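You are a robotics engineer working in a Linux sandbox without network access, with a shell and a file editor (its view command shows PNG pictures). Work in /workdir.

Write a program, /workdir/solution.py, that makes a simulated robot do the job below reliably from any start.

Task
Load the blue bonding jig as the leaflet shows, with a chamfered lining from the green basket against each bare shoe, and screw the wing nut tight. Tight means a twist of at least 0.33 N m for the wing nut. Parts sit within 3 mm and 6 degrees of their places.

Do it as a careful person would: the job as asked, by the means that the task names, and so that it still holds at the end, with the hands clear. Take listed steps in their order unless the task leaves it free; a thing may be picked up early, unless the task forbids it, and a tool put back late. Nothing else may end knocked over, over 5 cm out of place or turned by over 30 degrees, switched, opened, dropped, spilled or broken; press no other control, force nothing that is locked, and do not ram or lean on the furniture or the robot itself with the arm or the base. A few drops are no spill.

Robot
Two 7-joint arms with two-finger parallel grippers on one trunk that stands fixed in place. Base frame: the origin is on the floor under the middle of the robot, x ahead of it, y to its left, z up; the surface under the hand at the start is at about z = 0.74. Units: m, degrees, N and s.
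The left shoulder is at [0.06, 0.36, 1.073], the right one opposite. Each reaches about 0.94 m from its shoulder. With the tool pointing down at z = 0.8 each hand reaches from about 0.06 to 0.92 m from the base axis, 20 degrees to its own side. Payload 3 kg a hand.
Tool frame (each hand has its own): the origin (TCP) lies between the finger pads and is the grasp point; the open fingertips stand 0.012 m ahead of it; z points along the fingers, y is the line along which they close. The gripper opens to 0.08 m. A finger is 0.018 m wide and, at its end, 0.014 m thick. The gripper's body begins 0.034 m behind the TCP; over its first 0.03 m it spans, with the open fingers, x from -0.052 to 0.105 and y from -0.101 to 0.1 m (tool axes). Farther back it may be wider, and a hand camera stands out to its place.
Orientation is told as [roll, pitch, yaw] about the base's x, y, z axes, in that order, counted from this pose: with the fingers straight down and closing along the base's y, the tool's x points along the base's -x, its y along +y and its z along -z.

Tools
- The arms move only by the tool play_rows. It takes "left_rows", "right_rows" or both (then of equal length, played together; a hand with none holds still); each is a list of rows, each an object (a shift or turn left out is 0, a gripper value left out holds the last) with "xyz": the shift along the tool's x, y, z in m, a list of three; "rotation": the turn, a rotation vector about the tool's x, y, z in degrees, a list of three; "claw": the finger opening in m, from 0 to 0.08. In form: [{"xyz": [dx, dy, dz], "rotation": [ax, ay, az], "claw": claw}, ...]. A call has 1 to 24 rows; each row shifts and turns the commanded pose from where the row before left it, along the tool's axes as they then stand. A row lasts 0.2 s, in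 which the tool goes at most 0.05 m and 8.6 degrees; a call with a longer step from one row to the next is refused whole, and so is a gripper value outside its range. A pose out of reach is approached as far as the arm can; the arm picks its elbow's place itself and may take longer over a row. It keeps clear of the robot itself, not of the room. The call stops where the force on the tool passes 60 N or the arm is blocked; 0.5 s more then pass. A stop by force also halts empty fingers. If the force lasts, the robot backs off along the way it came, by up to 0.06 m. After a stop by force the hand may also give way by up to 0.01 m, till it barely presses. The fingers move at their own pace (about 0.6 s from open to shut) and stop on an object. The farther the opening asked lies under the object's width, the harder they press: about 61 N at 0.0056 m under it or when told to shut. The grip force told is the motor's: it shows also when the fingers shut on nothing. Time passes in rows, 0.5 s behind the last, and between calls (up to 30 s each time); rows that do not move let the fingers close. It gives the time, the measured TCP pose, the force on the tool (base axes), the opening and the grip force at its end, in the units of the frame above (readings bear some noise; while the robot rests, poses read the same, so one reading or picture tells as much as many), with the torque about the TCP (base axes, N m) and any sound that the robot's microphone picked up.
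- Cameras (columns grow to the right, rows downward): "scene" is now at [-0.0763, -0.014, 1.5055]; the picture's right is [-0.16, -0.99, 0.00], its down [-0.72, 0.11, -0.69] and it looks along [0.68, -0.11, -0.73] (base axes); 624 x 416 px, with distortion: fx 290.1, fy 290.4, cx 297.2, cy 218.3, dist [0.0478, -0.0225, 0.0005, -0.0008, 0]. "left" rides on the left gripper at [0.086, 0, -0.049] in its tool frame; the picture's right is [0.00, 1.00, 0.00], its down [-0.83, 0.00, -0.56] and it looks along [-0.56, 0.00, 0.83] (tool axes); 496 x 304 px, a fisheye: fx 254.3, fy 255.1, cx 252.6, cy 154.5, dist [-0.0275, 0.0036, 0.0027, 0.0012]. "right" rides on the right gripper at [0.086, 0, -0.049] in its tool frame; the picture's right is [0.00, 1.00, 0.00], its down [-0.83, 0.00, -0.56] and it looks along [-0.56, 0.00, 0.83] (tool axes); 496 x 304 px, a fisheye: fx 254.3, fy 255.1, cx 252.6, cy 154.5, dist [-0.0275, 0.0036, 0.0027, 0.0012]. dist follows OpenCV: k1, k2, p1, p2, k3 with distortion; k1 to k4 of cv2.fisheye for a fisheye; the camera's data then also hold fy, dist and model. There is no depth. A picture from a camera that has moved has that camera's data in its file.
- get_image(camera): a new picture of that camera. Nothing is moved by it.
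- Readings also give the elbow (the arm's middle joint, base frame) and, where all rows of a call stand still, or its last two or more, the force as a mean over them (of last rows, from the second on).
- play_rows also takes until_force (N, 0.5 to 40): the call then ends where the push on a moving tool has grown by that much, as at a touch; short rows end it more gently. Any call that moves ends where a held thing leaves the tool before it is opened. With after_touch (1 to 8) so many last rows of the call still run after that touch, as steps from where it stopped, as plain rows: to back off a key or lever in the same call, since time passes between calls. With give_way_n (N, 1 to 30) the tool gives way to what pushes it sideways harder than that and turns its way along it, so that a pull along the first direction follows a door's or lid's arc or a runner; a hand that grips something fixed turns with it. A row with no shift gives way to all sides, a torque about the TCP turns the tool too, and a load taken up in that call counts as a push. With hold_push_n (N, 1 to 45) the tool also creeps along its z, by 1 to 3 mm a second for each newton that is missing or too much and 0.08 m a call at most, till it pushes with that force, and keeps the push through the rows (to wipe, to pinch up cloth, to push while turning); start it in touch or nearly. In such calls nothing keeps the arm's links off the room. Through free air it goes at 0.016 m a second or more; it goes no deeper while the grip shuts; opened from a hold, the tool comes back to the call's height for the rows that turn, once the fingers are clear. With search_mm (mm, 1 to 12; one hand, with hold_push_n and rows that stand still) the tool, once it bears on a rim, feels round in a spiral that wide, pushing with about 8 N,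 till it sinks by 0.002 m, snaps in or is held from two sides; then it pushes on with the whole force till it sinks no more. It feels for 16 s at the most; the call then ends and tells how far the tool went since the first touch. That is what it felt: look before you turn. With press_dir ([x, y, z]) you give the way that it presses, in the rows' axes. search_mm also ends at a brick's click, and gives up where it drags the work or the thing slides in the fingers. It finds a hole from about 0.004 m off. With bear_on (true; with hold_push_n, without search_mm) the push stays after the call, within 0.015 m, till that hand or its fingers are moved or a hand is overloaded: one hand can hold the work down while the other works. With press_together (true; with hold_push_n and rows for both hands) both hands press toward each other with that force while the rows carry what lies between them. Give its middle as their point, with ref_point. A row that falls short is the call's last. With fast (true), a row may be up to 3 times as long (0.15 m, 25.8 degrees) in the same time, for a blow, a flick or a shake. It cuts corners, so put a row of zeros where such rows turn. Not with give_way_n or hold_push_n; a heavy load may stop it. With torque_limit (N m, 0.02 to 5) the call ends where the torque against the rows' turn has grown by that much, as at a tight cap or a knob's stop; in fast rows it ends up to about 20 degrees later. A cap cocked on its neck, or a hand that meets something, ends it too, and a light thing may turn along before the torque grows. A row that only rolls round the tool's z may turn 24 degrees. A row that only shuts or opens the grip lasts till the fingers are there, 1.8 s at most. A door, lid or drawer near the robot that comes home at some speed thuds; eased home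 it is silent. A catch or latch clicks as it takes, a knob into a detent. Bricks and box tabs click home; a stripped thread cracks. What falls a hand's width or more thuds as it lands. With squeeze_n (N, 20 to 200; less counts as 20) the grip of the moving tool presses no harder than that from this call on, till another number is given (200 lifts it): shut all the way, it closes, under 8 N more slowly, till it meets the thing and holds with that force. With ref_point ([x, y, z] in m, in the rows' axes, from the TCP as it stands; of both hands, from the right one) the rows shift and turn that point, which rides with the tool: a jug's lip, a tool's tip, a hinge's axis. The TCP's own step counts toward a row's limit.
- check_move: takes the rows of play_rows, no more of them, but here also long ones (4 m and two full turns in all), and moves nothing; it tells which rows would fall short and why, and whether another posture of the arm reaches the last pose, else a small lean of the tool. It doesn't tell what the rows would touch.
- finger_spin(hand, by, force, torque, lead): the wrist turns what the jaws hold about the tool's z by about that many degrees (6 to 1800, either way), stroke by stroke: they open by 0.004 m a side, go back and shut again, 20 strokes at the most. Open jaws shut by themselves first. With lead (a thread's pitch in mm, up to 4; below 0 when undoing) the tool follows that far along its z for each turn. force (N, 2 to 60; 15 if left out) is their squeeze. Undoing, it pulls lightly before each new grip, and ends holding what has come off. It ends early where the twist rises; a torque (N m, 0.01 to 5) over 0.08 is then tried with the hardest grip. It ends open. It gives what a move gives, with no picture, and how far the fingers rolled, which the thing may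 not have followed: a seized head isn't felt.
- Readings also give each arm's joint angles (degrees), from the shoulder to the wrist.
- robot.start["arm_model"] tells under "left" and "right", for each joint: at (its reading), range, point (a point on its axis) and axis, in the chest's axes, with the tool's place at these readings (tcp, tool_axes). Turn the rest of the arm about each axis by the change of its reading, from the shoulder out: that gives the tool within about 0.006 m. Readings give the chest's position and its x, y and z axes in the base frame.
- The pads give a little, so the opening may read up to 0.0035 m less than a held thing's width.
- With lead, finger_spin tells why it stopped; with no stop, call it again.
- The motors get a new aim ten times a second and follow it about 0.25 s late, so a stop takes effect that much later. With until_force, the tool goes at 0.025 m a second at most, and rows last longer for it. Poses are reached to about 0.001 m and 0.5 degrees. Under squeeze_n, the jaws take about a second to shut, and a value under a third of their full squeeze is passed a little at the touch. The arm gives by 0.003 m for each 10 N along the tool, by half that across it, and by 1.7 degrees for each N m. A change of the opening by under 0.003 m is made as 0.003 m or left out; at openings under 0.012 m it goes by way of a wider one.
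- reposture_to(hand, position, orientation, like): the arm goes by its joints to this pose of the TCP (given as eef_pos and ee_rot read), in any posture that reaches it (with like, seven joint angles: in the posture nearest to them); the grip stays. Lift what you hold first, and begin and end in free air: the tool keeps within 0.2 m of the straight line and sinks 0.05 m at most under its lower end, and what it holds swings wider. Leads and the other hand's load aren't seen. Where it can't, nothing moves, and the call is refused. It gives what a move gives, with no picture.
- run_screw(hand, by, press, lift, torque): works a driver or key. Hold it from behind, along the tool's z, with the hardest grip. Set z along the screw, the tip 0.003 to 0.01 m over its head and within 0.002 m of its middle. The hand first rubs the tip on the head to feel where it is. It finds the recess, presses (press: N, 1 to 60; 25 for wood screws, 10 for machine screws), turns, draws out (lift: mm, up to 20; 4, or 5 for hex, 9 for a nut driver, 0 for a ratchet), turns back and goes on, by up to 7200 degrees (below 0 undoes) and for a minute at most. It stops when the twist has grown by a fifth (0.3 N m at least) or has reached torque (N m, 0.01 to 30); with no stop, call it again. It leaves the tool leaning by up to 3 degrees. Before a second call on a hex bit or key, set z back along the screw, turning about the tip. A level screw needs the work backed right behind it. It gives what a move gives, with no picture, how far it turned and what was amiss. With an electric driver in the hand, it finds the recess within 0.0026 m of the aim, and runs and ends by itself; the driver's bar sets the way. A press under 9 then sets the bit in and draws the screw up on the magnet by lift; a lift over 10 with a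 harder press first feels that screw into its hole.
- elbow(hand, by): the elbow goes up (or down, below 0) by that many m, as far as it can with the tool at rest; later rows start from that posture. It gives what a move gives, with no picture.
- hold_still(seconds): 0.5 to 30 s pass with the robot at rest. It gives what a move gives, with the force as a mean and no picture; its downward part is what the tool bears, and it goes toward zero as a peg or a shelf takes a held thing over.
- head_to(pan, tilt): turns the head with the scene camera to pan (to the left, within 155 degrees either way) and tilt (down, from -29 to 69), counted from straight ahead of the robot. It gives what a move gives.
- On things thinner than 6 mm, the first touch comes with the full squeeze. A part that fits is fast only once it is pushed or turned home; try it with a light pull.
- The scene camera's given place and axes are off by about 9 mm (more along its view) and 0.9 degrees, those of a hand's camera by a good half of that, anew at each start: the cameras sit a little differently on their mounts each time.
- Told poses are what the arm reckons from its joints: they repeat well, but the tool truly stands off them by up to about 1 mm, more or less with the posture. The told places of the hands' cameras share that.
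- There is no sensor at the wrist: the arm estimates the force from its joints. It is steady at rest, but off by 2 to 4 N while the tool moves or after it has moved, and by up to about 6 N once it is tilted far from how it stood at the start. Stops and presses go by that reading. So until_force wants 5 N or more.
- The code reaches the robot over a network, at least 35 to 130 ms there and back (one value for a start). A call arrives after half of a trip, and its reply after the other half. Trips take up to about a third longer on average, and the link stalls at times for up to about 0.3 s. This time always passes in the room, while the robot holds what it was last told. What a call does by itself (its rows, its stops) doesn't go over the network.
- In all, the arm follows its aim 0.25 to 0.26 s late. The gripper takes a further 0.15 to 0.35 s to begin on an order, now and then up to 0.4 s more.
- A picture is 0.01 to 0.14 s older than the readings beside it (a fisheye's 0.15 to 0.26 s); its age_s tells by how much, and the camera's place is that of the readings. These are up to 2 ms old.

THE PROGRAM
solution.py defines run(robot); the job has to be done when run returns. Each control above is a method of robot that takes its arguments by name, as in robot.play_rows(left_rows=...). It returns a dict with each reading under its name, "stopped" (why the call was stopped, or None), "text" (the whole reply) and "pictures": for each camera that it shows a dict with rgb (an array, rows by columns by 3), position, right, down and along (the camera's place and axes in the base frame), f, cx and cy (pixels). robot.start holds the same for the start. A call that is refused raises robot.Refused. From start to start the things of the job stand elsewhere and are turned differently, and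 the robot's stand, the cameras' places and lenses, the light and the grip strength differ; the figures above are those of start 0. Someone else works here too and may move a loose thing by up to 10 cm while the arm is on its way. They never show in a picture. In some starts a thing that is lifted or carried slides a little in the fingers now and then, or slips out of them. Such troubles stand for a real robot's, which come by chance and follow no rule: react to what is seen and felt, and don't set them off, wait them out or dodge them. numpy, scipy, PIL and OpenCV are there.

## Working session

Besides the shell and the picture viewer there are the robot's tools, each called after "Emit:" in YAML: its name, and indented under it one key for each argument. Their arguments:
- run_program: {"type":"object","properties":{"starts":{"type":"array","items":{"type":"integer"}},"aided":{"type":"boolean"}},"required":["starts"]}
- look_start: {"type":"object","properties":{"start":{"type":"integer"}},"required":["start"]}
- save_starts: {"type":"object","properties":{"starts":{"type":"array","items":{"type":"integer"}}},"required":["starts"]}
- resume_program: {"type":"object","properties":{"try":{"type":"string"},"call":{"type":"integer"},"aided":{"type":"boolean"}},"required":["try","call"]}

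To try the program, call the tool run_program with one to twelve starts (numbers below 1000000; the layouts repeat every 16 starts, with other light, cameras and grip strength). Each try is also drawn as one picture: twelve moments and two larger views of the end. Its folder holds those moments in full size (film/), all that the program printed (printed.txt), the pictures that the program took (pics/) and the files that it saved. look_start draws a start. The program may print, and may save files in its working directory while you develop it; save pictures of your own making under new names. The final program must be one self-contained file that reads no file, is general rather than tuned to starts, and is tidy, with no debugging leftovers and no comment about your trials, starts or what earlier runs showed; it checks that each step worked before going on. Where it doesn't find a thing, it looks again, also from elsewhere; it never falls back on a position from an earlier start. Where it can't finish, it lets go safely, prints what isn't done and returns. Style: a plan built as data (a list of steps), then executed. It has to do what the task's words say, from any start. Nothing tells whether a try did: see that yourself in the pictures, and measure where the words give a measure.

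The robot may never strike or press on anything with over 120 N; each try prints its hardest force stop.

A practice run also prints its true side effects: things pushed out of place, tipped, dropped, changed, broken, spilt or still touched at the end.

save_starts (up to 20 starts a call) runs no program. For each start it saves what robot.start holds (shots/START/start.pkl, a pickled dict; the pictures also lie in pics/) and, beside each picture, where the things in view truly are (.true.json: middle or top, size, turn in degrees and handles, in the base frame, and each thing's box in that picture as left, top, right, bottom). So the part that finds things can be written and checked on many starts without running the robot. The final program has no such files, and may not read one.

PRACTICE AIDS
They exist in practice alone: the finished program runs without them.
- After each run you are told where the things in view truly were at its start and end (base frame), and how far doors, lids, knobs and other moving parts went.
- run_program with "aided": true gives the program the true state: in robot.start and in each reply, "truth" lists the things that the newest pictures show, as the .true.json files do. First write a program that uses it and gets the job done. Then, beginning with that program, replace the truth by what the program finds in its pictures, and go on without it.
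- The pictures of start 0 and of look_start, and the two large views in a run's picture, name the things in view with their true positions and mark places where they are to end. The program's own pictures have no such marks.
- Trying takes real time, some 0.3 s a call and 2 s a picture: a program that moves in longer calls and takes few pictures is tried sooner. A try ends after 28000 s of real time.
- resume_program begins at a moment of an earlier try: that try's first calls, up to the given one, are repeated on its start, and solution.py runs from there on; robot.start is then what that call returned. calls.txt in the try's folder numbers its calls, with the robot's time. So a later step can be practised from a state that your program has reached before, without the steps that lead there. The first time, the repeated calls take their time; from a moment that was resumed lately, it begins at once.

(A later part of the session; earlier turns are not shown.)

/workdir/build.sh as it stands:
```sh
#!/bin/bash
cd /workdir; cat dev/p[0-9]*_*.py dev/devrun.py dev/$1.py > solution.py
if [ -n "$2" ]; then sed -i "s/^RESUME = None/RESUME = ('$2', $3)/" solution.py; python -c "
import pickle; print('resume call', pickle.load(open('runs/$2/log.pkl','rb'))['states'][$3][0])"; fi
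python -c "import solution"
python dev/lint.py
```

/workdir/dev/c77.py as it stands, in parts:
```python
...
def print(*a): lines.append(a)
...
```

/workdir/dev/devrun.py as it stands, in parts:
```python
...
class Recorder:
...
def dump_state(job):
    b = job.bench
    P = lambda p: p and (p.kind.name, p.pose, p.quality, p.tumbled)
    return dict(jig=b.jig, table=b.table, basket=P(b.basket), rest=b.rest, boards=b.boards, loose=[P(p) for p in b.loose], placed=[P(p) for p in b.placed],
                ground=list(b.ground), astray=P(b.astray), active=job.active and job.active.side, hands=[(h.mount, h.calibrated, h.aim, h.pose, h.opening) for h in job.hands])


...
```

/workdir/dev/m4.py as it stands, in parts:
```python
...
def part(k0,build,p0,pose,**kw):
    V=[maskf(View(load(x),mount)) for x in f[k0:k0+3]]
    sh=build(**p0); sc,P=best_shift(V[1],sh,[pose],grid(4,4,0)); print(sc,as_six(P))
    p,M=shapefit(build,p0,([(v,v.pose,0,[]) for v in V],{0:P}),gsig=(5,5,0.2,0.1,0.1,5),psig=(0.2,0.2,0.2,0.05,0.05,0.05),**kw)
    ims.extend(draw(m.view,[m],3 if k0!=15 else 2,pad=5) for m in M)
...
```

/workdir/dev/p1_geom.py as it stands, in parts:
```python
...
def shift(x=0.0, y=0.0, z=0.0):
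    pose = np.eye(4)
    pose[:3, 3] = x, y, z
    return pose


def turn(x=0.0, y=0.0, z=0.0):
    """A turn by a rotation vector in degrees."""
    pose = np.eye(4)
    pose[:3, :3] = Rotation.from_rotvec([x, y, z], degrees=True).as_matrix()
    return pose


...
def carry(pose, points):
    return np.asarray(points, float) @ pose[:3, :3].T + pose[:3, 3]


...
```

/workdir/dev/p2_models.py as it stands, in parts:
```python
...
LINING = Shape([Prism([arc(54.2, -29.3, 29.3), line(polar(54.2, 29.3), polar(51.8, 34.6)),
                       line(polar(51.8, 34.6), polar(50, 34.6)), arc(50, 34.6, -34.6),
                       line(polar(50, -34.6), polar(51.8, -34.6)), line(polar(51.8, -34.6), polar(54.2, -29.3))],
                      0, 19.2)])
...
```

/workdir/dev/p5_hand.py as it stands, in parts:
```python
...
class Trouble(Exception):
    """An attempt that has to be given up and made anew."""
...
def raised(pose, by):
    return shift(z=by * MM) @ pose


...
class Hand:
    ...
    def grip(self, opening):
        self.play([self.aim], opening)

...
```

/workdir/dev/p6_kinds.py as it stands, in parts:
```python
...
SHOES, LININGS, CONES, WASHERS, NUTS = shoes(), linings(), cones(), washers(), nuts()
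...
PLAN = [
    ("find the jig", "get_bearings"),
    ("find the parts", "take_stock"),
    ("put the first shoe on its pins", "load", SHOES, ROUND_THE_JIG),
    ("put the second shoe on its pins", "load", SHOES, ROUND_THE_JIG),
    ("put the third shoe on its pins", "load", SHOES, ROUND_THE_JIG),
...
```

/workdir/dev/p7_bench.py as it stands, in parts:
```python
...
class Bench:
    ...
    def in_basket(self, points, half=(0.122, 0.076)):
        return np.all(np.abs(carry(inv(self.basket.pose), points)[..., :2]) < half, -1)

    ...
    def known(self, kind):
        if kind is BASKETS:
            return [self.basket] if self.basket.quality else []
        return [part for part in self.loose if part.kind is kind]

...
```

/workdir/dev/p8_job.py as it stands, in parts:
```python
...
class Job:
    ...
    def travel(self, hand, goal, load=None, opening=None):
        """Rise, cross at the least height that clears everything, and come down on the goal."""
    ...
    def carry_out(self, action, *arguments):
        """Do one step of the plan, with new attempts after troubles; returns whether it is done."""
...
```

Emit:
run_program:
  starts: [104,105,109,112,119]

```text
start 104: the program ran to its end; ended at 559 s after 305 calls; force stops 0; side effects: none; picture: runs/058_start104/film.png
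truly, at the start (base frame, m): clamp ring middle [0.798, -0.065, 0.75], turned 128.0 degrees; spreader cone middle [0.657, 0.085, 0.756], turned 135.0 degrees; chamfered lining middle [0.435, 0.091, 0.756], turned 40.0 degrees; bare clutch shoe middle [0.592, -0.189, 0.753], turned 94.0 degrees; chamfered lining middle [0.466, 0.137, 0.756], turned 47.0 degrees; bare clutch shoe middle [0.781, -0.218, 0.753], turned -46.0 degrees; chamfered lining middle [0.512, 0.169, 0.756], turned 54.0 degrees; bare clutch shoe middle [0.669, -0.246, 0.753], turned -101.0 degrees; thick washer middle [0.516, -0.065, 0.757], turned 131.0 degrees; wing nut middle [0.731, 0.041, 0.755], turned 124.0 degrees; green basket middle [0.471, 0.135, 0.781], turned 46.0 degrees; leaflet middle [0.8, 0.264, 0.876], turned -38.0 degrees; red-taped bundle middle [0.855, -0.293, 0.753], turned -58.0 degrees; washer rest middle [0.516, -0.065, 0.749], turned -49.0 degrees; brown mailer left inner wall middle [0.897, -0.397, 0.744], turned to 0.0 degrees (shut 90.0, open 0.0)
truly, at the end (base frame, m): clamp ring middle [0.622, -0.033, 0.764], turned 127.0 degrees; spreader cone middle [0.622, -0.034, 0.777], turned 58.0 degrees; chamfered lining middle [0.587, -0.065, 0.767], turned -137.0 degrees; bare clutch shoe middle [0.615, -0.002, 0.767], turned 104.0 degrees; chamfered lining middle [0.61, 0.012, 0.767], turned 105.0 degrees; bare clutch shoe middle [0.654, -0.043, 0.767], turned -16.0 degrees; chamfered lining middle [0.668, -0.046, 0.767], turned -16.0 degrees; bare clutch shoe middle [0.599, -0.056, 0.767], turned -136.0 degrees; thick washer middle [0.622, -0.034, 0.792], turned -22.0 degrees; wing nut middle [0.622, -0.034, 0.806], turned 161.0 degrees; door lever middle [0.59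, 0.765, 1.024], turned to -0.0 degrees (shut 0.0, open 40.0); door middle [0.391, 0.974, 1.002], turned to 0.0 degrees (shut 0.0, open 100.0)
truly, parts that move: brown mailer left inner wall turns from 90 (shut) to 0 (open) degrees: 0 at the start, 0 to 0 on the way, 0 at the end; door lever turns from 0 (shut) to 40 (open) degrees: -0 at the start, -0 to -0 on the way, -0 at the end; door turns from 0 (shut) to 100 (open) degrees: 0 at the start, 0 to 0 on the way, 0 at the end; brown mailer left wall top turns from 90 (shut) to 0 (open) degrees: 0 at the start, 0 to 0 on the way, 0 at the end; brown mailer left outer wall turns from 90 (shut) to 0 (open) degrees: 0 at the start, 0 to 0 on the way, 0 at the end; brown mailer left back ear turns from 90 (shut) to 0 (open) degrees: 0 at the start, 0 to 0 on the way, 0 at the end
Trouble: the right arm was held up: stopped in row 2 (right hand): the held thing left the tool; the commanded pose is now the measured one.
ALL DONE

start 105: the program ran to its end; ended at 486 s after 282 calls; force stops 0; side effects: none; picture: runs/058_start105/film.png
truly, at the start (base frame, m): clamp ring middle [0.625, -0.583, 0.745], turned 74.0 degrees; spreader cone middle [0.666, -0.336, 0.751], turned -5.0 degrees; chamfered lining middle [0.487, -0.189, 0.751], turned 0.0 degrees; bare clutch shoe middle [0.377, -0.491, 0.748], turned 173.0 degrees; chamfered lining middle [0.541, -0.173, 0.751], turned 7.0 degrees; bare clutch shoe middle [0.474, -0.528, 0.748], turned -84.0 degrees; chamfered lining middle [0.596, -0.177, 0.751], turned 14.0 degrees; bare clutch shoe middle [0.447, -0.622, 0.748], turned -43.0 degrees; thick washer middle [0.41, -0.39, 0.752], turned 112.0 degrees; wing nut middle [0.663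, -0.467, 0.749], turned -176.0 degrees; green basket middle [0.543, -0.178, 0.776], turned 6.0 degrees; washer rest middle [0.41, -0.39, 0.744], turned -68.0 degrees; red-taped bundle middle [0.549, -0.737, 0.748], turned -97.0 degrees
truly, at the end (base frame, m): clamp ring middle [0.53, -0.388, 0.759], turned 95.0 degrees; spreader cone middle [0.53, -0.389, 0.772], turned -30.0 degrees; chamfered lining middle [0.483, -0.393, 0.762], turned -175.0 degrees; bare clutch shoe middle [0.497, -0.391, 0.762], turned -176.0 degrees; chamfered lining middle [0.549, -0.346, 0.762], turned 66.0 degrees; bare clutch shoe middle [0.548, -0.415, 0.762], turned -55.0 degrees; chamfered lining middle [0.557, -0.427, 0.762], turned -54.0 degrees; bare clutch shoe middle [0.544, -0.359, 0.762], turned 65.0 degrees; thick washer middle [0.529, -0.389, 0.787], turned 71.0 degrees; wing nut middle [0.53, -0.388, 0.8], turned -63.0 degrees; red-taped bundle middle [0.549, -0.737, 0.748], turned -97.0 degrees; brown mailer left inner wall middle [0.515, -0.844, 0.739], turned to 0.0 degrees (shut 90.0, open 0.0); washer rest middle [0.41, -0.39, 0.744], turned -68.0 degrees; brown mailer left front ear middle [0.435, -0.919, 0.739], turned to -0.0 degrees (shut 90.0, open 0.0)
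truly, parts that move: brown mailer left inner wall turns from 90 (shut) to 0 (open) degrees: 0 at the start, 0 to 0 on the way, 0 at the end; brown mailer left front ear turns from 90 (shut) to 0 (open) degrees: -0 at the start, -0 to -0 on the way, -0 at the end; brown mailer left wall top turns from 90 (shut) to 0 (open) degrees: 0 at the start, 0 to 0 on the way, 0 at the end; brown mailer left outer wall turns from 90 (shut) to 0 (open) degrees: 0 at the start, 0 to 0 on the way, 0 at the end; brown mailer left back ear turns from 90 (shut) to 0 (open) degrees: 0 at the start, 0 to 0 on the way, 0 at the end; brown mailer left lid wing turns from 90 (shut) to 0 (open) degrees: 0 at the start, 0 to 0 on the way, 0 at the end
ALL DONE

start 109: the program ran to its end; ended at 599 s after 313 calls; force stops 0; side effects: none; picture: runs/058_start109/film.png
truly, at the start (base frame, m): clamp ring middle [0.836, -0.003, 0.752], turned -117.0 degrees; spreader cone middle [0.658, 0.195, 0.759], turned 93.0 degrees; chamfered lining middle [0.39, 0.173, 0.758], turned 41.0 degrees; bare clutch shoe middle [0.649, -0.043, 0.755], turned 115.0 degrees; chamfered lining middle [0.42, 0.22, 0.758], turned 48.0 degrees; bare clutch shoe middle [0.698, -0.119, 0.755], turned -42.0 degrees; chamfered lining middle [0.465, 0.254, 0.758], turned 55.0 degrees; bare clutch shoe middle [0.766, -0.158, 0.755], turned -41.0 degrees; thick washer middle [0.496, 0.045, 0.759], turned 129.0 degrees; wing nut middle [0.735, 0.136, 0.757], turned 8.0 degrees; green basket middle [0.425, 0.218, 0.783], turned 47.0 degrees; washer rest middle [0.496, 0.045, 0.751], turned -51.0 degrees; red-taped bundle middle [0.887, -0.164, 0.755], turned -54.0 degrees
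truly, at the end (base frame, m): clamp ring middle [0.635, 0.079, 0.766], turned -174.0 degrees; spreader cone middle [0.635, 0.078, 0.779], turned 79.0 degrees; chamfered lining middle [0.604, 0.044, 0.769], turned -133.0 degrees; bare clutch shoe middle [0.626, 0.109, 0.769], turned 108.0 degrees; chamfered lining middle [0.62, 0.122, 0.769], turned 109.0 degrees; bare clutch shoe middle [0.666, 0.071, 0.769], turned -12.0 degrees; chamfered lining middle [0.681, 0.068, 0.769], turned -14.0 degrees; bare clutch shoe middle [0.614, 0.054, 0.769], turned -132.0 degrees; thick washer middle [0.635, 0.078, 0.794], turned -108.0 degrees; wing nut middle [0.635, 0.078, 0.808], turned 3.0 degrees; door lever middle [0.545, 0.872, 1.026], turned to -0.0 degrees (shut 0.0, open 40.0); door middle [0.332, 1.067, 1.004], turned to 0.0 degrees (shut 0.0, open 100.0)
truly, parts that move: door turns from 0 (shut) to 100 (open) degrees: 0 at the start, 0 to 0 on the way, 0 at the end; door lever turns from 0 (shut) to 40 (open) degrees: -0 at the start, -0 to -0 on the way, -0 at the end; brown mailer left inner wall turns from 90 (shut) to 0 (open) degrees: 0 at the start, 0 to 0 on the way, 0 at the end; brown mailer left wall top turns from 90 (shut) to 0 (open) degrees: 0 at the start, 0 to 0 on the way, 0 at the end; brown mailer left outer wall turns from 90 (shut) to 0 (open) degrees: 0 at the start, 0 to 0 on the way, 0 at the end; brown mailer left front ear turns from 90 (shut) to 0 (open) degrees: -0 at the start, -0 to -0 on the way, -0 at the end; brown mailer left back ear turns from 90 (shut) to 0 (open) degrees: 0 at the start, 0 to 0 on the way, 0 at the end
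Trouble: the lining has moved.
ALL DONE

start 112: the program ran to its end; ended at 553 s after 319 calls; force stops 0; side effects: none; picture: runs/058_start112/film.png
truly, at the start (base frame, m): clamp ring middle [0.894, -0.17, 0.747], turned -131.0 degrees; spreader cone middle [0.707, 0.011, 0.754], turned -70.0 degrees; chamfered lining middle [0.475, 0.066, 0.753], turned 30.0 degrees; bare clutch shoe middle [0.585, -0.26, 0.75], turned 168.0 degrees; chamfered lining middle [0.514, 0.107, 0.753], turned 37.0 degrees; bare clutch shoe middle [0.658, -0.307, 0.75], turned -68.0 degrees; chamfered lining middle [0.565, 0.13, 0.753], turned 44.0 degrees; bare clutch shoe middle [0.756, -0.259, 0.75], turned -137.0 degrees; thick washer middle [0.52, -0.146, 0.754], turned 112.0 degrees; wing nut middle [0.769, -0.09, 0.751], turned 95.0 degrees; green basket middle [0.518, 0.103, 0.778], turned 36.0 degrees; washer rest middle [0.52, -0.146, 0.746], turned -68.0 degrees; leaflet middle [0.934, 0.132, 0.873], turned -46.0 degrees
truly, at the end (base frame, m): clamp ring middle [0.653, -0.082, 0.761], turned -160.0 degrees; spreader cone middle [0.652, -0.083, 0.774], turned -88.0 degrees; chamfered lining middle [0.618, -0.114, 0.764], turned -137.0 degrees; bare clutch shoe middle [0.645, -0.052, 0.764], turned 102.0 degrees; chamfered lining middle [0.642, -0.037, 0.764], turned 104.0 degrees; bare clutch shoe middle [0.683, -0.092, 0.764], turned -17.0 degrees; chamfered lining middle [0.697, -0.096, 0.764], turned -17.0 degrees; bare clutch shoe middle [0.629, -0.104, 0.764], turned -138.0 degrees; thick washer middle [0.652, -0.084, 0.789], turned 93.0 degrees; wing nut middle [0.652, -0.083, 0.802], turned -113.0 degrees; door middle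 [0.443, 0.93, 0.999], turned to 0.0 degrees (shut 0.0, open 100.0); door lever middle [0.637, 0.717, 1.021], turned to -0.0 degrees (shut 0.0, open 40.0)
truly, parts that move: door turns from 0 (shut) to 100 (open) degrees: 0 at the start, 0 to 0 on the way, 0 at the end; door lever turns from 0 (shut) to 40 (open) degrees: -0 at the start, -0 to -0 on the way, -0 at the end; brown mailer left inner wall turns from 90 (shut) to 0 (open) degrees: 0 at the start, 0 to 0 on the way, 0 at the end; brown mailer left wall top turns from 90 (shut) to 0 (open) degrees: 0 at the start, 0 to 0 on the way, 0 at the end; brown mailer left outer wall turns from 90 (shut) to 0 (open) degrees: 0 at the start, 0 to 0 on the way, 0 at the end; brown mailer left back ear turns from 90 (shut) to 0 (open) degrees: 0 at the start, 0 to 0 on the way, 0 at the end
Trouble: the right arm was held up: stopped in row 6 (right hand): the held thing left the tool; the commanded pose is now the measured one.
ALL DONE

start 119: the program ran to its end; ended at 580 s after 318 calls; force stops 0; side effects: none; picture: runs/058_start119/film.png
truly, at the start (base frame, m): clamp ring middle [0.817, -0.136, 0.739], turned 133.0 degrees; spreader cone middle [0.751, 0.139, 0.745], turned -49.0 degrees; chamfered lining middle [0.457, 0.086, 0.745], turned 48.0 degrees; bare clutch shoe middle [0.62, -0.201, 0.742], turned 69.0 degrees; chamfered lining middle [0.482, 0.137, 0.745], turned 55.0 degrees; bare clutch shoe middle [0.683, -0.173, 0.742], turned 49.0 degrees; chamfered lining middle [0.522, 0.175, 0.745], turned 62.0 degrees; bare clutch shoe middle [0.69, -0.278, 0.742], turned -175.0 degrees; thick washer middle [0.524, -0.101, 0.746], turned 155.0 degrees; wing nut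 middle [0.752, 0.002, 0.743], turned 146.0 degrees; green basket middle [0.487, 0.135, 0.77], turned 54.0 degrees; washer rest middle [0.524, -0.101, 0.738], turned -25.0 degrees; leaflet middle [0.918, 0.208, 0.865], turned -40.0 degrees
truly, at the end (base frame, m): clamp ring middle [0.646, -0.017, 0.753], turned 149.0 degrees; spreader cone middle [0.645, -0.017, 0.766], turned -167.0 degrees; chamfered lining middle [0.614, -0.051, 0.756], turned -134.0 degrees; bare clutch shoe middle [0.636, 0.015, 0.756], turned 106.0 degrees; chamfered lining middle [0.632, 0.028, 0.756], turned 105.0 degrees; bare clutch shoe middle [0.677, -0.025, 0.756], turned -14.0 degrees; chamfered lining middle [0.693, -0.026, 0.756], turned -13.0 degrees; bare clutch shoe middle [0.624, -0.04, 0.756], turned -134.0 degrees; thick washer middle [0.646, -0.016, 0.781], turned 96.0 degrees; wing nut middle [0.646, -0.017, 0.794], turned -13.0 degrees; door lever middle [0.576, 0.78, 1.013], turned to -0.0 degrees (shut 0.0, open 40.0); door middle [0.367, 0.979, 0.991], turned to 0.0 degrees (shut 0.0, open 100.0)
truly, parts that move: door lever turns from 0 (shut) to 40 (open) degrees: -0 at the start, -0 to -0 on the way, -0 at the end; door turns from 0 (shut) to 100 (open) degrees: 0 at the start, 0 to 0 on the way, 0 at the end; brown mailer left inner wall turns from 90 (shut) to 0 (open) degrees: 0 at the start, 0 to 0 on the way, 0 at the end; brown mailer left wall top turns from 90 (shut) to 0 (open) degrees: 0 at the start, 0 to 0 on the way, 0 at the end; brown mailer left front ear turns from 90 (shut) to 0 (open) degrees: -0 at the start, -0 to -0 on the way, -0 at the end
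ALL DONE
```

```bash
cd /workdir; cp bak/final1.py solution.py; grep "DBG basket" runs/058*/dbg.txt | cut -c6-150 | sed 's/  */ /g'; for s in 104 109 112 119; do echo "--- $s"; grep -B3 -A12 "Trouble\|again.* 0\.[0-9]* \[" runs/058_start$s/dbg.txt | grep "again\|close\|Trouble\|fallen\|step" | cut -c1-110| sed 's/  */ /g'; done
```

```text
058_start104/dbg.txt:DBG basket 2 1.7 [471.09 133.89] 45.78725445125495 [-0.15 -0.31 -0.32 0. 0. -0.18]
058_start105/dbg.txt:DBG basket 2 1.6 [ 542.42 -176.85] 6.572716620304503 [-1.38 -0.49 0.22 0. 0. 0.14]
058_start109/dbg.txt:DBG basket 2 1.6 [425.17 218.38] 47.62482575242138 [-0.13 0.73 0.14 0. 0. 0.02]
058_start109/dbg.txt:DBG basket 2 1.56 [424.45 218.32] 47.60951491470626 [-0.45 0.31 -0.04 -0. 0. 0.1 ]
058_start112/dbg.txt:DBG basket 2 1.73 [518.39 102.66] 35.41012613033658 [ 2.1 0.47 -0.29 -0. 0. 1.96]
058_start119/dbg.txt:DBG basket 2 1.67 [487.1 134.81] 54.12638147385733 [-0.58 -1.44 -0.11 0. 0. -0.1 ]
--- 104
Trouble: the right arm was held up: stopped in row 2 (right hand): the held thing left the tool; the commanded
DBG fallen 1.45 [547. -47. 758.] 0; 1.01 [596. -5. 776.] 7; 0.85 [591. -7. 780.] 1;
DBG again washer 1.25 [-0.54 0.49 0.45 0.61 -0.07 0. ]
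DBG close 0.88 187 [-0.5 -0.47 -0.54 -0.29 -0.01 -0. ]
--- 109
DBG again lining 1.99 [ 0.5 -0.03 -0.03 0. -0. -0.16]
DBG close 0.21 336 [-0.36 1.25 -0.1 -0. 0. -0.23]
Trouble: the lining has moved.
DBG fallen 1.89 [401. 247. 759.] 0; 1.89 [401. 247. 759.] 0; 1.89 [401. 247. 759.] 0;
DBG again lining 1.9 [ 0.03 0.07 -0.01 0. -0. 0.22]
--- 112
Trouble: the right arm was held up: stopped in row 6 (right hand): the held thing left the tool; the commanded
DBG fallen 1.53 [ 599. -260. 749.] 1; 1.48 [ 599. -260. 749.] 1; 0.96 [ 647. -291. 754.] 95;
DBG again shoe 1.63 [-0.91 -0.23 0.18 0. -0. 0.01]
DBG close 0.92 557 [ 0.14 -0.18 -0.05 -0. -0. 0.12]
--- 119
```

```bash
cd /workdir/dev && cat > t17.py <<'E'


RESUME = None
def run(robot):
    import pickle, time, traceback
    np.set_printoptions(precision=1, suppress=True, linewidth=170, legacy="1.25")
    rec, states = Recorder(robot), {}
    try:
        job = Job(rec); b = job.bench
        rng = np.random.default_rng(int(abs(robot.start["left_eef_pos"][0]) * 1e4 + robot.start["pictures"]["left"]["f"] * 100))
        carry_to, drops = job.carry_to, [0]
        def dropping(way, height):
            others = [p for p in b.known(LININGS) if b.in_basket(p.middle)]
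            if drops[0] >= 2 or way.part.kind is not LININGS or not others: return carry_to(way, height)
            drops[0] += 1; h = way.hand
            o = others[rng.integers(len(others))]
            goal = raised(h.aim, rng.uniform(45, 70))
            goal = shift(*((o.middle - carry(goal @ way.held, LINING.middle))[:2] + rng.normal(0, 0.012, 2)), 0) @ goal @ turn(z=rng.normal(0, 15))
            job.travel(h, goal, carry(way.held, LINING.points))
            b.astray.pose = h.pose @ way.held; h.grip(way.grip.width + 20); job.holding = False; job.way = None
            raise Trouble("DROP")
        job.carry_to = dropping
        result = "ALL DONE"
        for i, (words, *step) in list(enumerate(PLAN))[:9]:
            states[i] = rec.n, dump_state(job)
            print("== step", i, words, "call", rec.n, "cpu", round(time.process_time()))
            if not job.carry_out(*step):
                result = "NOT DONE " + words; break
        print(result)
    except Exception:
        print(traceback.format_exc()[-380:])
    finally:
        states[99] = rec.n, dump_state(job)
        pickle.dump(dict(log=rec.log, states=states), open("log.pkl", "wb"))
E
cd ..; mkdir -p bak/h; cp dev/p[0-9]*_*.py bak/h; ./build.sh t17
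```

```text
unused {'RESUME', 'load_state', 'unstrip', 'WING'}
```

Emit:
run_program:
  starts: [106,107,108,110,111]

```text
start 106: the program ran to its end; ended at 1720 s after 671 calls; force stops 0; side effects: none; picture: runs/059_start106/film.png
truly, at the start (base frame, m): clamp ring middle [0.836, 0.004, 0.754], turned 121.0 degrees; spreader cone middle [0.695, 0.203, 0.761], turned 85.0 degrees; chamfered lining middle [0.472, 0.215, 0.76], turned 39.0 degrees; bare clutch shoe middle [0.531, 0.042, 0.757], turned 138.0 degrees; chamfered lining middle [0.504, 0.261, 0.76], turned 46.0 degrees; bare clutch shoe middle [0.683, -0.037, 0.757], turned -51.0 degrees; chamfered lining middle [0.55, 0.293, 0.76], turned 53.0 degrees; bare clutch shoe middle [0.753, -0.162, 0.757], turned 33.0 degrees; thick washer middle [0.567, -0.012, 0.761], turned 126.0 degrees; wing nut middle [0.768, 0.114, 0.759], turned -40.0 degrees; green basket middle [0.508, 0.259, 0.785], turned 45.0 degrees; washer rest middle [0.567, -0.012, 0.753], turned -54.0 degrees; red-taped bundle middle [0.904, -0.145, 0.757], turned -55.0 degrees
truly, at the end (base frame, m): clamp ring middle [0.656, 0.1, 0.768], turned 93.0 degrees; spreader cone middle [0.695, 0.203, 0.761], turned 85.0 degrees; chamfered lining middle [0.643, 0.145, 0.771], turned 106.0 degrees; bare clutch shoe middle [0.647, 0.131, 0.771], turned 107.0 degrees; chamfered lining middle [0.703, 0.089, 0.771], turned -14.0 degrees; bare clutch shoe middle [0.687, 0.093, 0.771], turned -13.0 degrees; chamfered lining middle [0.624, 0.066, 0.771], turned -133.0 degrees; bare clutch shoe middle [0.635, 0.077, 0.771], turned -133.0 degrees; thick washer middle [0.567, -0.012, 0.761], turned 126.0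 degrees; wing nut middle [0.768, 0.114, 0.759], turned -40.0 degrees; washer rest middle [0.567, -0.012, 0.753], turned -54.0 degrees; green basket middle [0.509, 0.259, 0.785], turned 45.0 degrees; leaflet middle [0.89, 0.301, 0.88], turned -50.0 degrees; red-taped bundle middle [0.904, -0.145, 0.757], turned -55.0 degrees; blue-taped bundle middle [1.026, -0.095, 0.757], turned -53.0 degrees; brown mailer left inner wall middle [0.952, -0.247, 0.748], turned to 0.0 degrees (shut 90.0, open 0.0)
truly, parts that move: door lever turns from 0 (shut) to 40 (open) degrees: -0 at the start, -0 to -0 on the way, -0 at the end; door turns from 0 (shut) to 100 (open) degrees: 0 at the start, 0 to 0 on the way, 0 at the end; brown mailer left inner wall turns from 90 (shut) to 0 (open) degrees: 0 at the start, 0 to 0 on the way, 0 at the end; brown mailer left wall top turns from 90 (shut) to 0 (open) degrees: 0 at the start, 0 to 0 on the way, 0 at the end; brown mailer left outer wall turns from 90 (shut) to 0 (open) degrees: 0 at the start, 0 to 0 on the way, 0 at the end; brown mailer left front ear turns from 90 (shut) to 0 (open) degrees: -0 at the start, -0 to -0 on the way, -0 at the end; brown mailer front wall turns from 90 (shut) to 0 (open) degrees: 0 at the start, 0 to 0 on the way, 0 at the end; brown mailer left back ear turns from 90 (shut) to 0 (open) degrees: 0 at the start, 0 to 0 on the way, 0 at the end
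Trouble: DROP.
Trouble: DROP.
Trouble: the fingers met something at the lining.
Trouble: the fingers met something at the lining.
Trouble: the fingers met something at the lining.
Trouble: the lining has moved.
ALL DONE

start 107: the program ran to its end; ended at 1091 s after 461 calls; force stops 0; side effects: none; picture: runs/059_start107/film.png
truly, at the start (base frame, m): clamp ring middle [0.775, -0.111, 0.738], turned 28.0 degrees; spreader cone middle [0.656, 0.119, 0.744], turned -133.0 degrees; chamfered lining middle [0.382, 0.129, 0.744], turned 30.0 degrees; bare clutch shoe middle [0.594, -0.13, 0.741], turned 67.0 degrees; chamfered lining middle [0.42, 0.17, 0.744], turned 37.0 degrees; bare clutch shoe middle [0.667, -0.199, 0.741], turned 37.0 degrees; chamfered lining middle [0.471, 0.194, 0.744], turned 44.0 degrees; bare clutch shoe middle [0.689, -0.339, 0.741], turned -129.0 degrees; thick washer middle [0.444, -0.034, 0.745], turned 160.0 degrees; wing nut middle [0.664, -0.065, 0.742], turned 30.0 degrees; green basket middle [0.425, 0.167, 0.769], turned 36.0 degrees; washer rest middle [0.444, -0.034, 0.737], turned -20.0 degrees; red-taped bundle middle [0.793, -0.265, 0.741], turned 117.0 degrees; brown mailer left inner wall middle [0.823, -0.369, 0.732], turned to 0.0 degrees (shut 90.0, open 0.0)
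truly, at the end (base frame, m): clamp ring middle [0.583, 0.017, 0.752], turned 49.0 degrees; spreader cone middle [0.656, 0.119, 0.744], turned -133.0 degrees; chamfered lining middle [0.575, 0.064, 0.755], turned 100.0 degrees; bare clutch shoe middle [0.578, 0.05, 0.755], turned 99.0 degrees; chamfered lining middle [0.626, 0.001, 0.755], turned -21.0 degrees; bare clutch shoe middle [0.613, 0.006, 0.755], turned -21.0 degrees; chamfered lining middle [0.546, -0.011, 0.755], turned -142.0 degrees; bare clutch shoe middle [0.557, -0.003, 0.755], turned -141.0 degrees; thick washer middle [0.444, -0.034, 0.745], turned 160.0 degrees; wing nut middle [0.664, -0.065, 0.742], turned 30.0 degrees; washer rest middle [0.444, -0.034, 0.737], turned -20.0 degrees; green basket middle [0.447, 0.174, 0.769], turned 39.0 degrees; leaflet middle [0.858, 0.169, 0.864], turned -50.0 degrees; red-taped bundle middle [0.793, -0.265, 0.741], turned 117.0 degrees; door lever middle [0.622, 0.816, 1.012], turned to -0.0 degrees (shut 0.0, open 40.0); blue-taped bundle middle [0.92, -0.23, 0.741], turned -61.0 degrees
truly, parts that move: brown mailer left inner wall turns from 90 (shut) to 0 (open) degrees: 0 at the start, 0 to 0 on the way, 0 at the end; door lever turns from 0 (shut) to 40 (open) degrees: -0 at the start, -0 to -0 on the way, -0 at the end; door turns from 0 (shut) to 100 (open) degrees: 0 at the start, 0 to 0 on the way, 0 at the end; brown mailer left wall top turns from 90 (shut) to 0 (open) degrees: 0 at the start, 0 to 0 on the way, 0 at the end; brown mailer left front ear turns from 90 (shut) to 0 (open) degrees: -0 at the start, -0 to -0 on the way, -0 at the end; brown mailer left outer wall turns from 90 (shut) to 0 (open) degrees: 0 at the start, 0 to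 0 on the way, 0 at the end; brown mailer left back ear turns from 90 (shut) to 0 (open) degrees: 0 at the start, 0 to 0 on the way, 0 at the end
Trouble: DROP.
Trouble: DROP.
Trouble: the lining is not where it was seen.
Trouble: no hand can bring the lining to its seat.
Trouble: no hand can bring the lining to its seat.
Trouble: no hand can bring the lining to its seat.
Trouble: the grip missed the lining.
Trouble: the right arm was held up: stopped in row 1 (right hand): the held thing left the tool; the commanded pose is now the measured one.
ALL DONE

start 108: the program ran to its end; ended at 2520 s after 937 calls; force stops 0; side effects: none; picture: runs/059_start108/film.png
truly, at the start (base frame, m): clamp ring middle [0.849, -0.159, 0.747], turned 142.0 degrees; spreader cone middle [0.823, 0.045, 0.753], turned 136.0 degrees; chamfered lining middle [0.486, 0.118, 0.753], turned 23.0 degrees; bare clutch shoe middle [0.679, -0.168, 0.75], turned 91.0 degrees; chamfered lining middle [0.53, 0.153, 0.753], turned 30.0 degrees; bare clutch shoe middle [0.658, -0.273, 0.75], turned 21.0 degrees; chamfered lining middle [0.583, 0.171, 0.753], turned 37.0 degrees; bare clutch shoe middle [0.772, -0.363, 0.75], turned 130.0 degrees; thick washer middle [0.542, -0.077, 0.754], turned 156.0 degrees; wing nut middle [0.799, -0.052, 0.751], turned -91.0 degrees; green basket middle [0.534, 0.15, 0.778], turned 29.0 degrees; washer rest middle [0.542, -0.077, 0.746], turned -24.0 degrees
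truly, at the end (base frame, m): clamp ring middle [0.655, -0.041, 0.761], turned 121.0 degrees; spreader cone middle [0.823, 0.045, 0.753], turned 136.0 degrees; chamfered lining middle [0.648, 0.005, 0.764], turned 98.0 degrees; bare clutch shoe middle [0.649, -0.01, 0.764], turned 100.0 degrees; chamfered lining middle [0.62, -0.071, 0.764], turned -140.0 degrees; bare clutch shoe middle [0.686, -0.053, 0.764], turned -21.0 degrees; chamfered lining middle [0.57, 0.163, 0.75], turned -21.0 degrees; bare clutch shoe middle [0.631, -0.062, 0.764], turned -141.0 degrees; thick washer middle [0.542, -0.077, 0.754], turned 156.0 degrees; wing nut middle [0.799, -0.052, 0.751], turned -91.0 degrees; green basket middle [0.506, 0.134, 0.778], turned 29.0 degrees; washer rest middle [0.542, -0.077, 0.746], turned -24.0 degrees; leaflet middle [0.91, 0.191, 0.873], turned -47.0 degrees
truly, parts that move: door turns from 0 (shut) to 100 (open) degrees: 0 at the start, 0 to 0 on the way, 0 at the end; door lever turns from 0 (shut) to 40 (open) degrees: -0 at the start, -0 to -0 on the way, -0 at the end; brown mailer left inner wall turns from 90 (shut) to 0 (open) degrees: 0 at the start, 0 to 0 on the way, 0 at the end; brown mailer left wall top turns from 90 (shut) to 0 (open) degrees: 0 at the start, 0 to 0 on the way, 0 at the end; brown mailer left back ear turns from 90 (shut) to 0 (open) degrees: 0 at the start, 0 to 0 on the way, 0 at the end; brown mailer left front ear turns from 90 (shut) to 0 (open) degrees: -0 at the start, -0 to -0 on the way, -0 at the end; brown mailer left outer wall turns from 90 (shut) to 0 (open) degrees: 0 at the start, 0 to 0 on the way, 0 at the end
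Trouble: DROP.
Trouble: DROP.
Trouble: the grip missed the lining.
Trouble: no hand can bring the lining to its seat.
Trouble: no hand can bring the lining to its seat.
Trouble: no hand can bring the lining to its seat.
Trouble: no grip brings the lining to its seat.
Trouble: no hand can bring the lining to its seat.
Trouble: no hand can bring the lining to its seat.
Trouble: no hand can bring the lining to its seat.
Trouble: no hand can bring the lining to its seat.
Trouble: no hand can bring the lining to its seat.
Trouble: no hand can bring the lining to its seat.
Trouble: no hand can bring the lining to its seat.
Trouble: no hand can bring the lining to its seat.
Trouble: no hand can bring the lining to its seat.
Trouble: no hand can bring the lining to its seat.
Trouble: no hand can bring the lining to its seat.
Trouble: no hand can bring the lining to its seat.
Trouble: no hand can bring the lining to its seat.
Trouble: no hand can bring the lining to its seat.
Trouble: no hand can bring the lining to its seat.
NOT DONE stand the third lining between a shoe and the ring

start 110: the program ran to its end; ended at 1596 s after 653 calls; force stops 0; side effects: none; picture: runs/059_start110/film.png
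truly, at the start (base frame, m): clamp ring middle [0.592, -0.239, 0.749], turned -45.0 degrees; spreader cone middle [0.617, 0.044, 0.755], turned 65.0 degrees; chamfered lining middle [0.444, 0.215, 0.755], turned -5.0 degrees; bare clutch shoe middle [0.424, -0.167, 0.752], turned -89.0 degrees; chamfered lining middle [0.499, 0.226, 0.755], turned 2.0 degrees; bare clutch shoe middle [0.349, -0.213, 0.752], turned -1.0 degrees; chamfered lining middle [0.554, 0.217, 0.755], turned 9.0 degrees; bare clutch shoe middle [0.437, -0.274, 0.752], turned 135.0 degrees; thick washer middle [0.371, -0.075, 0.756], turned 96.0 degrees; wing nut middle [0.64, -0.086, 0.753], turned -50.0 degrees; green basket middle [0.5, 0.221, 0.78], turned 1.0 degrees; leaflet middle [0.811, 0.084, 0.874], turned -94.0 degrees; washer rest middle [0.371, -0.075, 0.748], turned -84.0 degrees; red-taped bundle middle [0.471, -0.367, 0.752], turned 77.0 degrees; blue-taped bundle middle [0.591, -0.421, 0.752], turned -101.0 degrees
truly, at the end (base frame, m): clamp ring middle [0.489, -0.015, 0.763], turned -17.0 degrees; spreader cone middle [0.617, 0.044, 0.755], turned 65.0 degrees; chamfered lining middle [0.513, 0.025, 0.765], turned 60.0 degrees; bare clutch shoe middle [0.505, -0.043, 0.766], turned -61.0 degrees; chamfered lining middle [0.512, -0.055, 0.765], turned -60.0 degrees; bare clutch shoe middle [0.506, 0.013, 0.766], turned 59.0 degrees; chamfered lining middle [0.442, -0.014, 0.765], turned 178.0 degrees; bare clutch shoe middle [0.457, -0.014, 0.766], turned 179.0 degrees; thick washer middle [0.371, -0.075, 0.756], turned 96.0 degrees; wing nut middle [0.64, -0.086, 0.753], turned -50.0 degrees; washer rest middle [0.371, -0.075, 0.748], turned -84.0 degrees; green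 basket middle [0.522, 0.22, 0.78], turned 0.0 degrees; red-taped bundle middle [0.471, -0.367, 0.752], turned 77.0 degrees; leaflet middle [0.811, 0.084, 0.874], turned -94.0 degrees; blue-taped bundle middle [0.591, -0.421, 0.752], turned -101.0 degrees; brown mailer left inner wall middle [0.428, -0.466, 0.743], turned to 0.0 degrees (shut 90.0, open 0.0)
truly, parts that move: brown mailer front wall turns from 90 (shut) to 0 (open) degrees: 0 at the start, 0 to 0 on the way, 0 at the end; brown mailer right front ear turns from 90 (shut) to 0 (open) degrees: -0 at the start, -0 to -0 on the way, -0 at the end; brown mailer left front ear turns from 90 (shut) to 0 (open) degrees: -0 at the start, -0 to -0 on the way, -0 at the end; brown mailer right outer wall turns from 90 (shut) to 0 (open) degrees: 0 at the start, 0 to 0 on the way, 0 at the end; brown mailer left outer wall turns from 90 (shut) to 0 (open) degrees: 0 at the start, 0 to 0 on the way, 0 at the end; brown mailer left inner wall turns from 90 (shut) to 0 (open) degrees: 0 at the start, 0 to 0 on the way, 0 at the end; brown mailer left wall top turns from 90 (shut) to 0 (open) degrees: 0 at the start, 0 to 0 on the way, 0 at the end; brown mailer left lid wing turns from 90 (shut) to 0 (open) degrees: 0 at the start, 0 to 0 on the way, 0 at the end
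Trouble: DROP.
Trouble: DROP.
Trouble: no hand can bring the lining to its seat.
Trouble: no hand can bring the lining to its seat.
Trouble: no hand can bring the lining to its seat.
Trouble: no hand can bring the lining to its seat.
Trouble: no hand can bring the lining to its seat.
ALL DONE

start 111: the program ran to its end; ended at 710 s after 329 calls; force stops 0; side effects: none; picture: runs/059_start111/film.png
truly, at the start (base frame, m): clamp ring middle [0.882, -0.055, 0.748], turned -66.0 degrees; spreader cone middle [0.727, 0.146, 0.754], turned 80.0 degrees; chamfered lining middle [0.454, 0.135, 0.754], turned 36.0 degrees; bare clutch shoe middle [0.707, -0.081, 0.751], turned -76.0 degrees; chamfered lining middle [0.489, 0.179, 0.754], turned 43.0 degrees; bare clutch shoe middle [0.629, -0.148, 0.751], turned 58.0 degrees; chamfered lining middle [0.537, 0.208, 0.754], turned 50.0 degrees; bare clutch shoe middle [0.776, -0.202, 0.751], turned -154.0 degrees; thick washer middle [0.548, -0.069, 0.755], turned 144.0 degrees; wing nut middle [0.792, 0.054, 0.752], turned -76.0 degrees; washer rest middle [0.548, -0.069, 0.747], turned -36.0 degrees; green basket middle [0.493, 0.176, 0.779], turned 42.0 degrees; leaflet middle [0.822, 0.319, 0.874], turned -41.0 degrees
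truly, at the end (base frame, m): clamp ring middle [0.666, 0.022, 0.762], turned -114.0 degrees; spreader cone middle [0.727, 0.146, 0.754], turned 80.0 degrees; chamfered lining middle [0.654, 0.067, 0.765], turned 102.0 degrees; bare clutch shoe middle [0.695, 0.013, 0.765], turned -16.0 degrees; chamfered lining middle [0.709, 0.009, 0.765], turned -17.0 degrees; bare clutch shoe middle [0.657, 0.053, 0.765], turned 104.0 degrees; chamfered lining middle [0.632, -0.01, 0.765], turned -136.0 degrees; bare clutch shoe middle [0.642, 0.0, 0.765], turned -136.0 degrees; thick washer middle [0.548, -0.069, 0.755], turned 144.0 degrees; wing nut middle [0.792, 0.054, 0.752], turned -76.0 degrees; washer rest middle [0.548, -0.069, 0.747], turned -36.0 degrees; green basket middle [0.494, 0.175, 0.779], turned 42.0 degrees; leaflet middle [0.822, 0.319, 0.874], turned -41.0 degrees; red-taped bundle middle [0.901, -0.238, 0.761], turned -58.0 degrees; door lever middle [0.627, 0.821, 1.022], turned to -0.0 degrees (shut 0.0, open 40.0); blue-taped bundle middle [1.025, -0.192, 0.751], turned -55.0 degrees
truly, parts that move: door lever turns from 0 (shut) to 40 (open) degrees: -0 at the start, -0 to -0 on the way, -0 at the end; door turns from 0 (shut) to 100 (open) degrees: 0 at the start, 0 to 0 on the way, 0 at the end; brown mailer left inner wall turns from 90 (shut) to 0 (open) degrees: 0 at the start, 0 to 0 on the way, 0 at the end; brown mailer left wall top turns from 90 (shut) to 0 (open) degrees: 0 at the start, 0 to 0 on the way, 0 at the end; brown mailer left outer wall turns from 90 (shut) to 0 (open) degrees: 0 at the start, 0 to 0 on the way, 0 at the end; brown mailer left back ear turns from 90 (shut) to 0 (open) degrees: 0 at the start, 0 to 0 on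 the way, 0 at the end
Trouble: DROP.
Trouble: DROP.
Trouble: no hand can bring the lining to its seat.
Trouble: no hand can bring the lining to its seat.
ALL DONE
```

```bash
cd /workdir; cp bak/final1.py solution.py; sed -n '/step 7/,$p' runs/059_start108/dbg.txt | grep -v "DBG survey" | sed 's/  */ /g; s/; .*//' | awk '/picture/{p=$1; next} /DBG choose/{c=$0; next} /DBG again|DBG shove /{if(c) print c; c=""} {print p, $0}' | grep "choose\|shove\|fallen\|Trouble\|step\|width" | cut -c1-125 | sed 's/DBG //; s/Trouble: no hand.*/NOHAND/' | head -75
```

```text
 == step 7 stand the second lining between a shoe and the ring call 585 cpu 1164
choose right [45.9 17.7 9.6] 32 lean 90 90 9 8
 shove lining right True [-16.8 -24.8 0. ] [36. 70.] [582.8 206.4 780.9] (147.60637652218443, array([-19.8, 10.2, -0. ]))
 shoved [-0.3 0.6 -2.8] [-0.2 2.3 10. ] 69.4
 NOHAND
[606] fallen 2.04 [545. 163. 750.] 92
choose right [47.1 -1. 9.6] 32 lean 90 90 15 15
[610] width 17.2
[635] fallen 1.57 [ 739. -177. 745.] 90
choose right [45.1 0. 7.5] 68 lean 90 15 45 30
[639] width 58.0
[664] fallen 1.72 [ 758. -181. 749.] 0
choose right [51.7 0. 11. ] 22 lean 0 0 0 0
[668] width 3.9
[686] == step 8 stand the third lining between a shoe and the ring call 686 cpu 1232
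[742] fallen 1.80 [570. 163. 748.] 90
[742] NOHAND
[757] fallen 1.77 [570. 163. 749.] 89
[757] NOHAND
[772] fallen 1.75 [570. 163. 748.] 90
[772] NOHAND
[787] fallen 1.74 [570. 163. 748.] 89
[787] NOHAND
[802] fallen 1.77 [570. 163. 749.] 90
[802] NOHAND
[817] fallen 1.74 [570. 163. 748.] 89
[817] NOHAND
[832] fallen 1.78 [570. 163. 748.] 90
[832] NOHAND
[847] fallen 1.70 [570. 163. 748.] 90
[847] NOHAND
[862] fallen 1.76 [570. 163. 749.] 90
[862] NOHAND
[877] fallen 1.76 [570. 163. 748.] 89
[877] NOHAND
[892] fallen 1.75 [570. 163. 748.] 90
[892] NOHAND
[907] fallen 1.77 [570. 163. 749.] 89
[907] NOHAND
[922] fallen 1.76 [570. 162. 749.] 89
[922] NOHAND
[937] fallen 1.70 [570. 162. 748.] 89
[937] NOHAND
```

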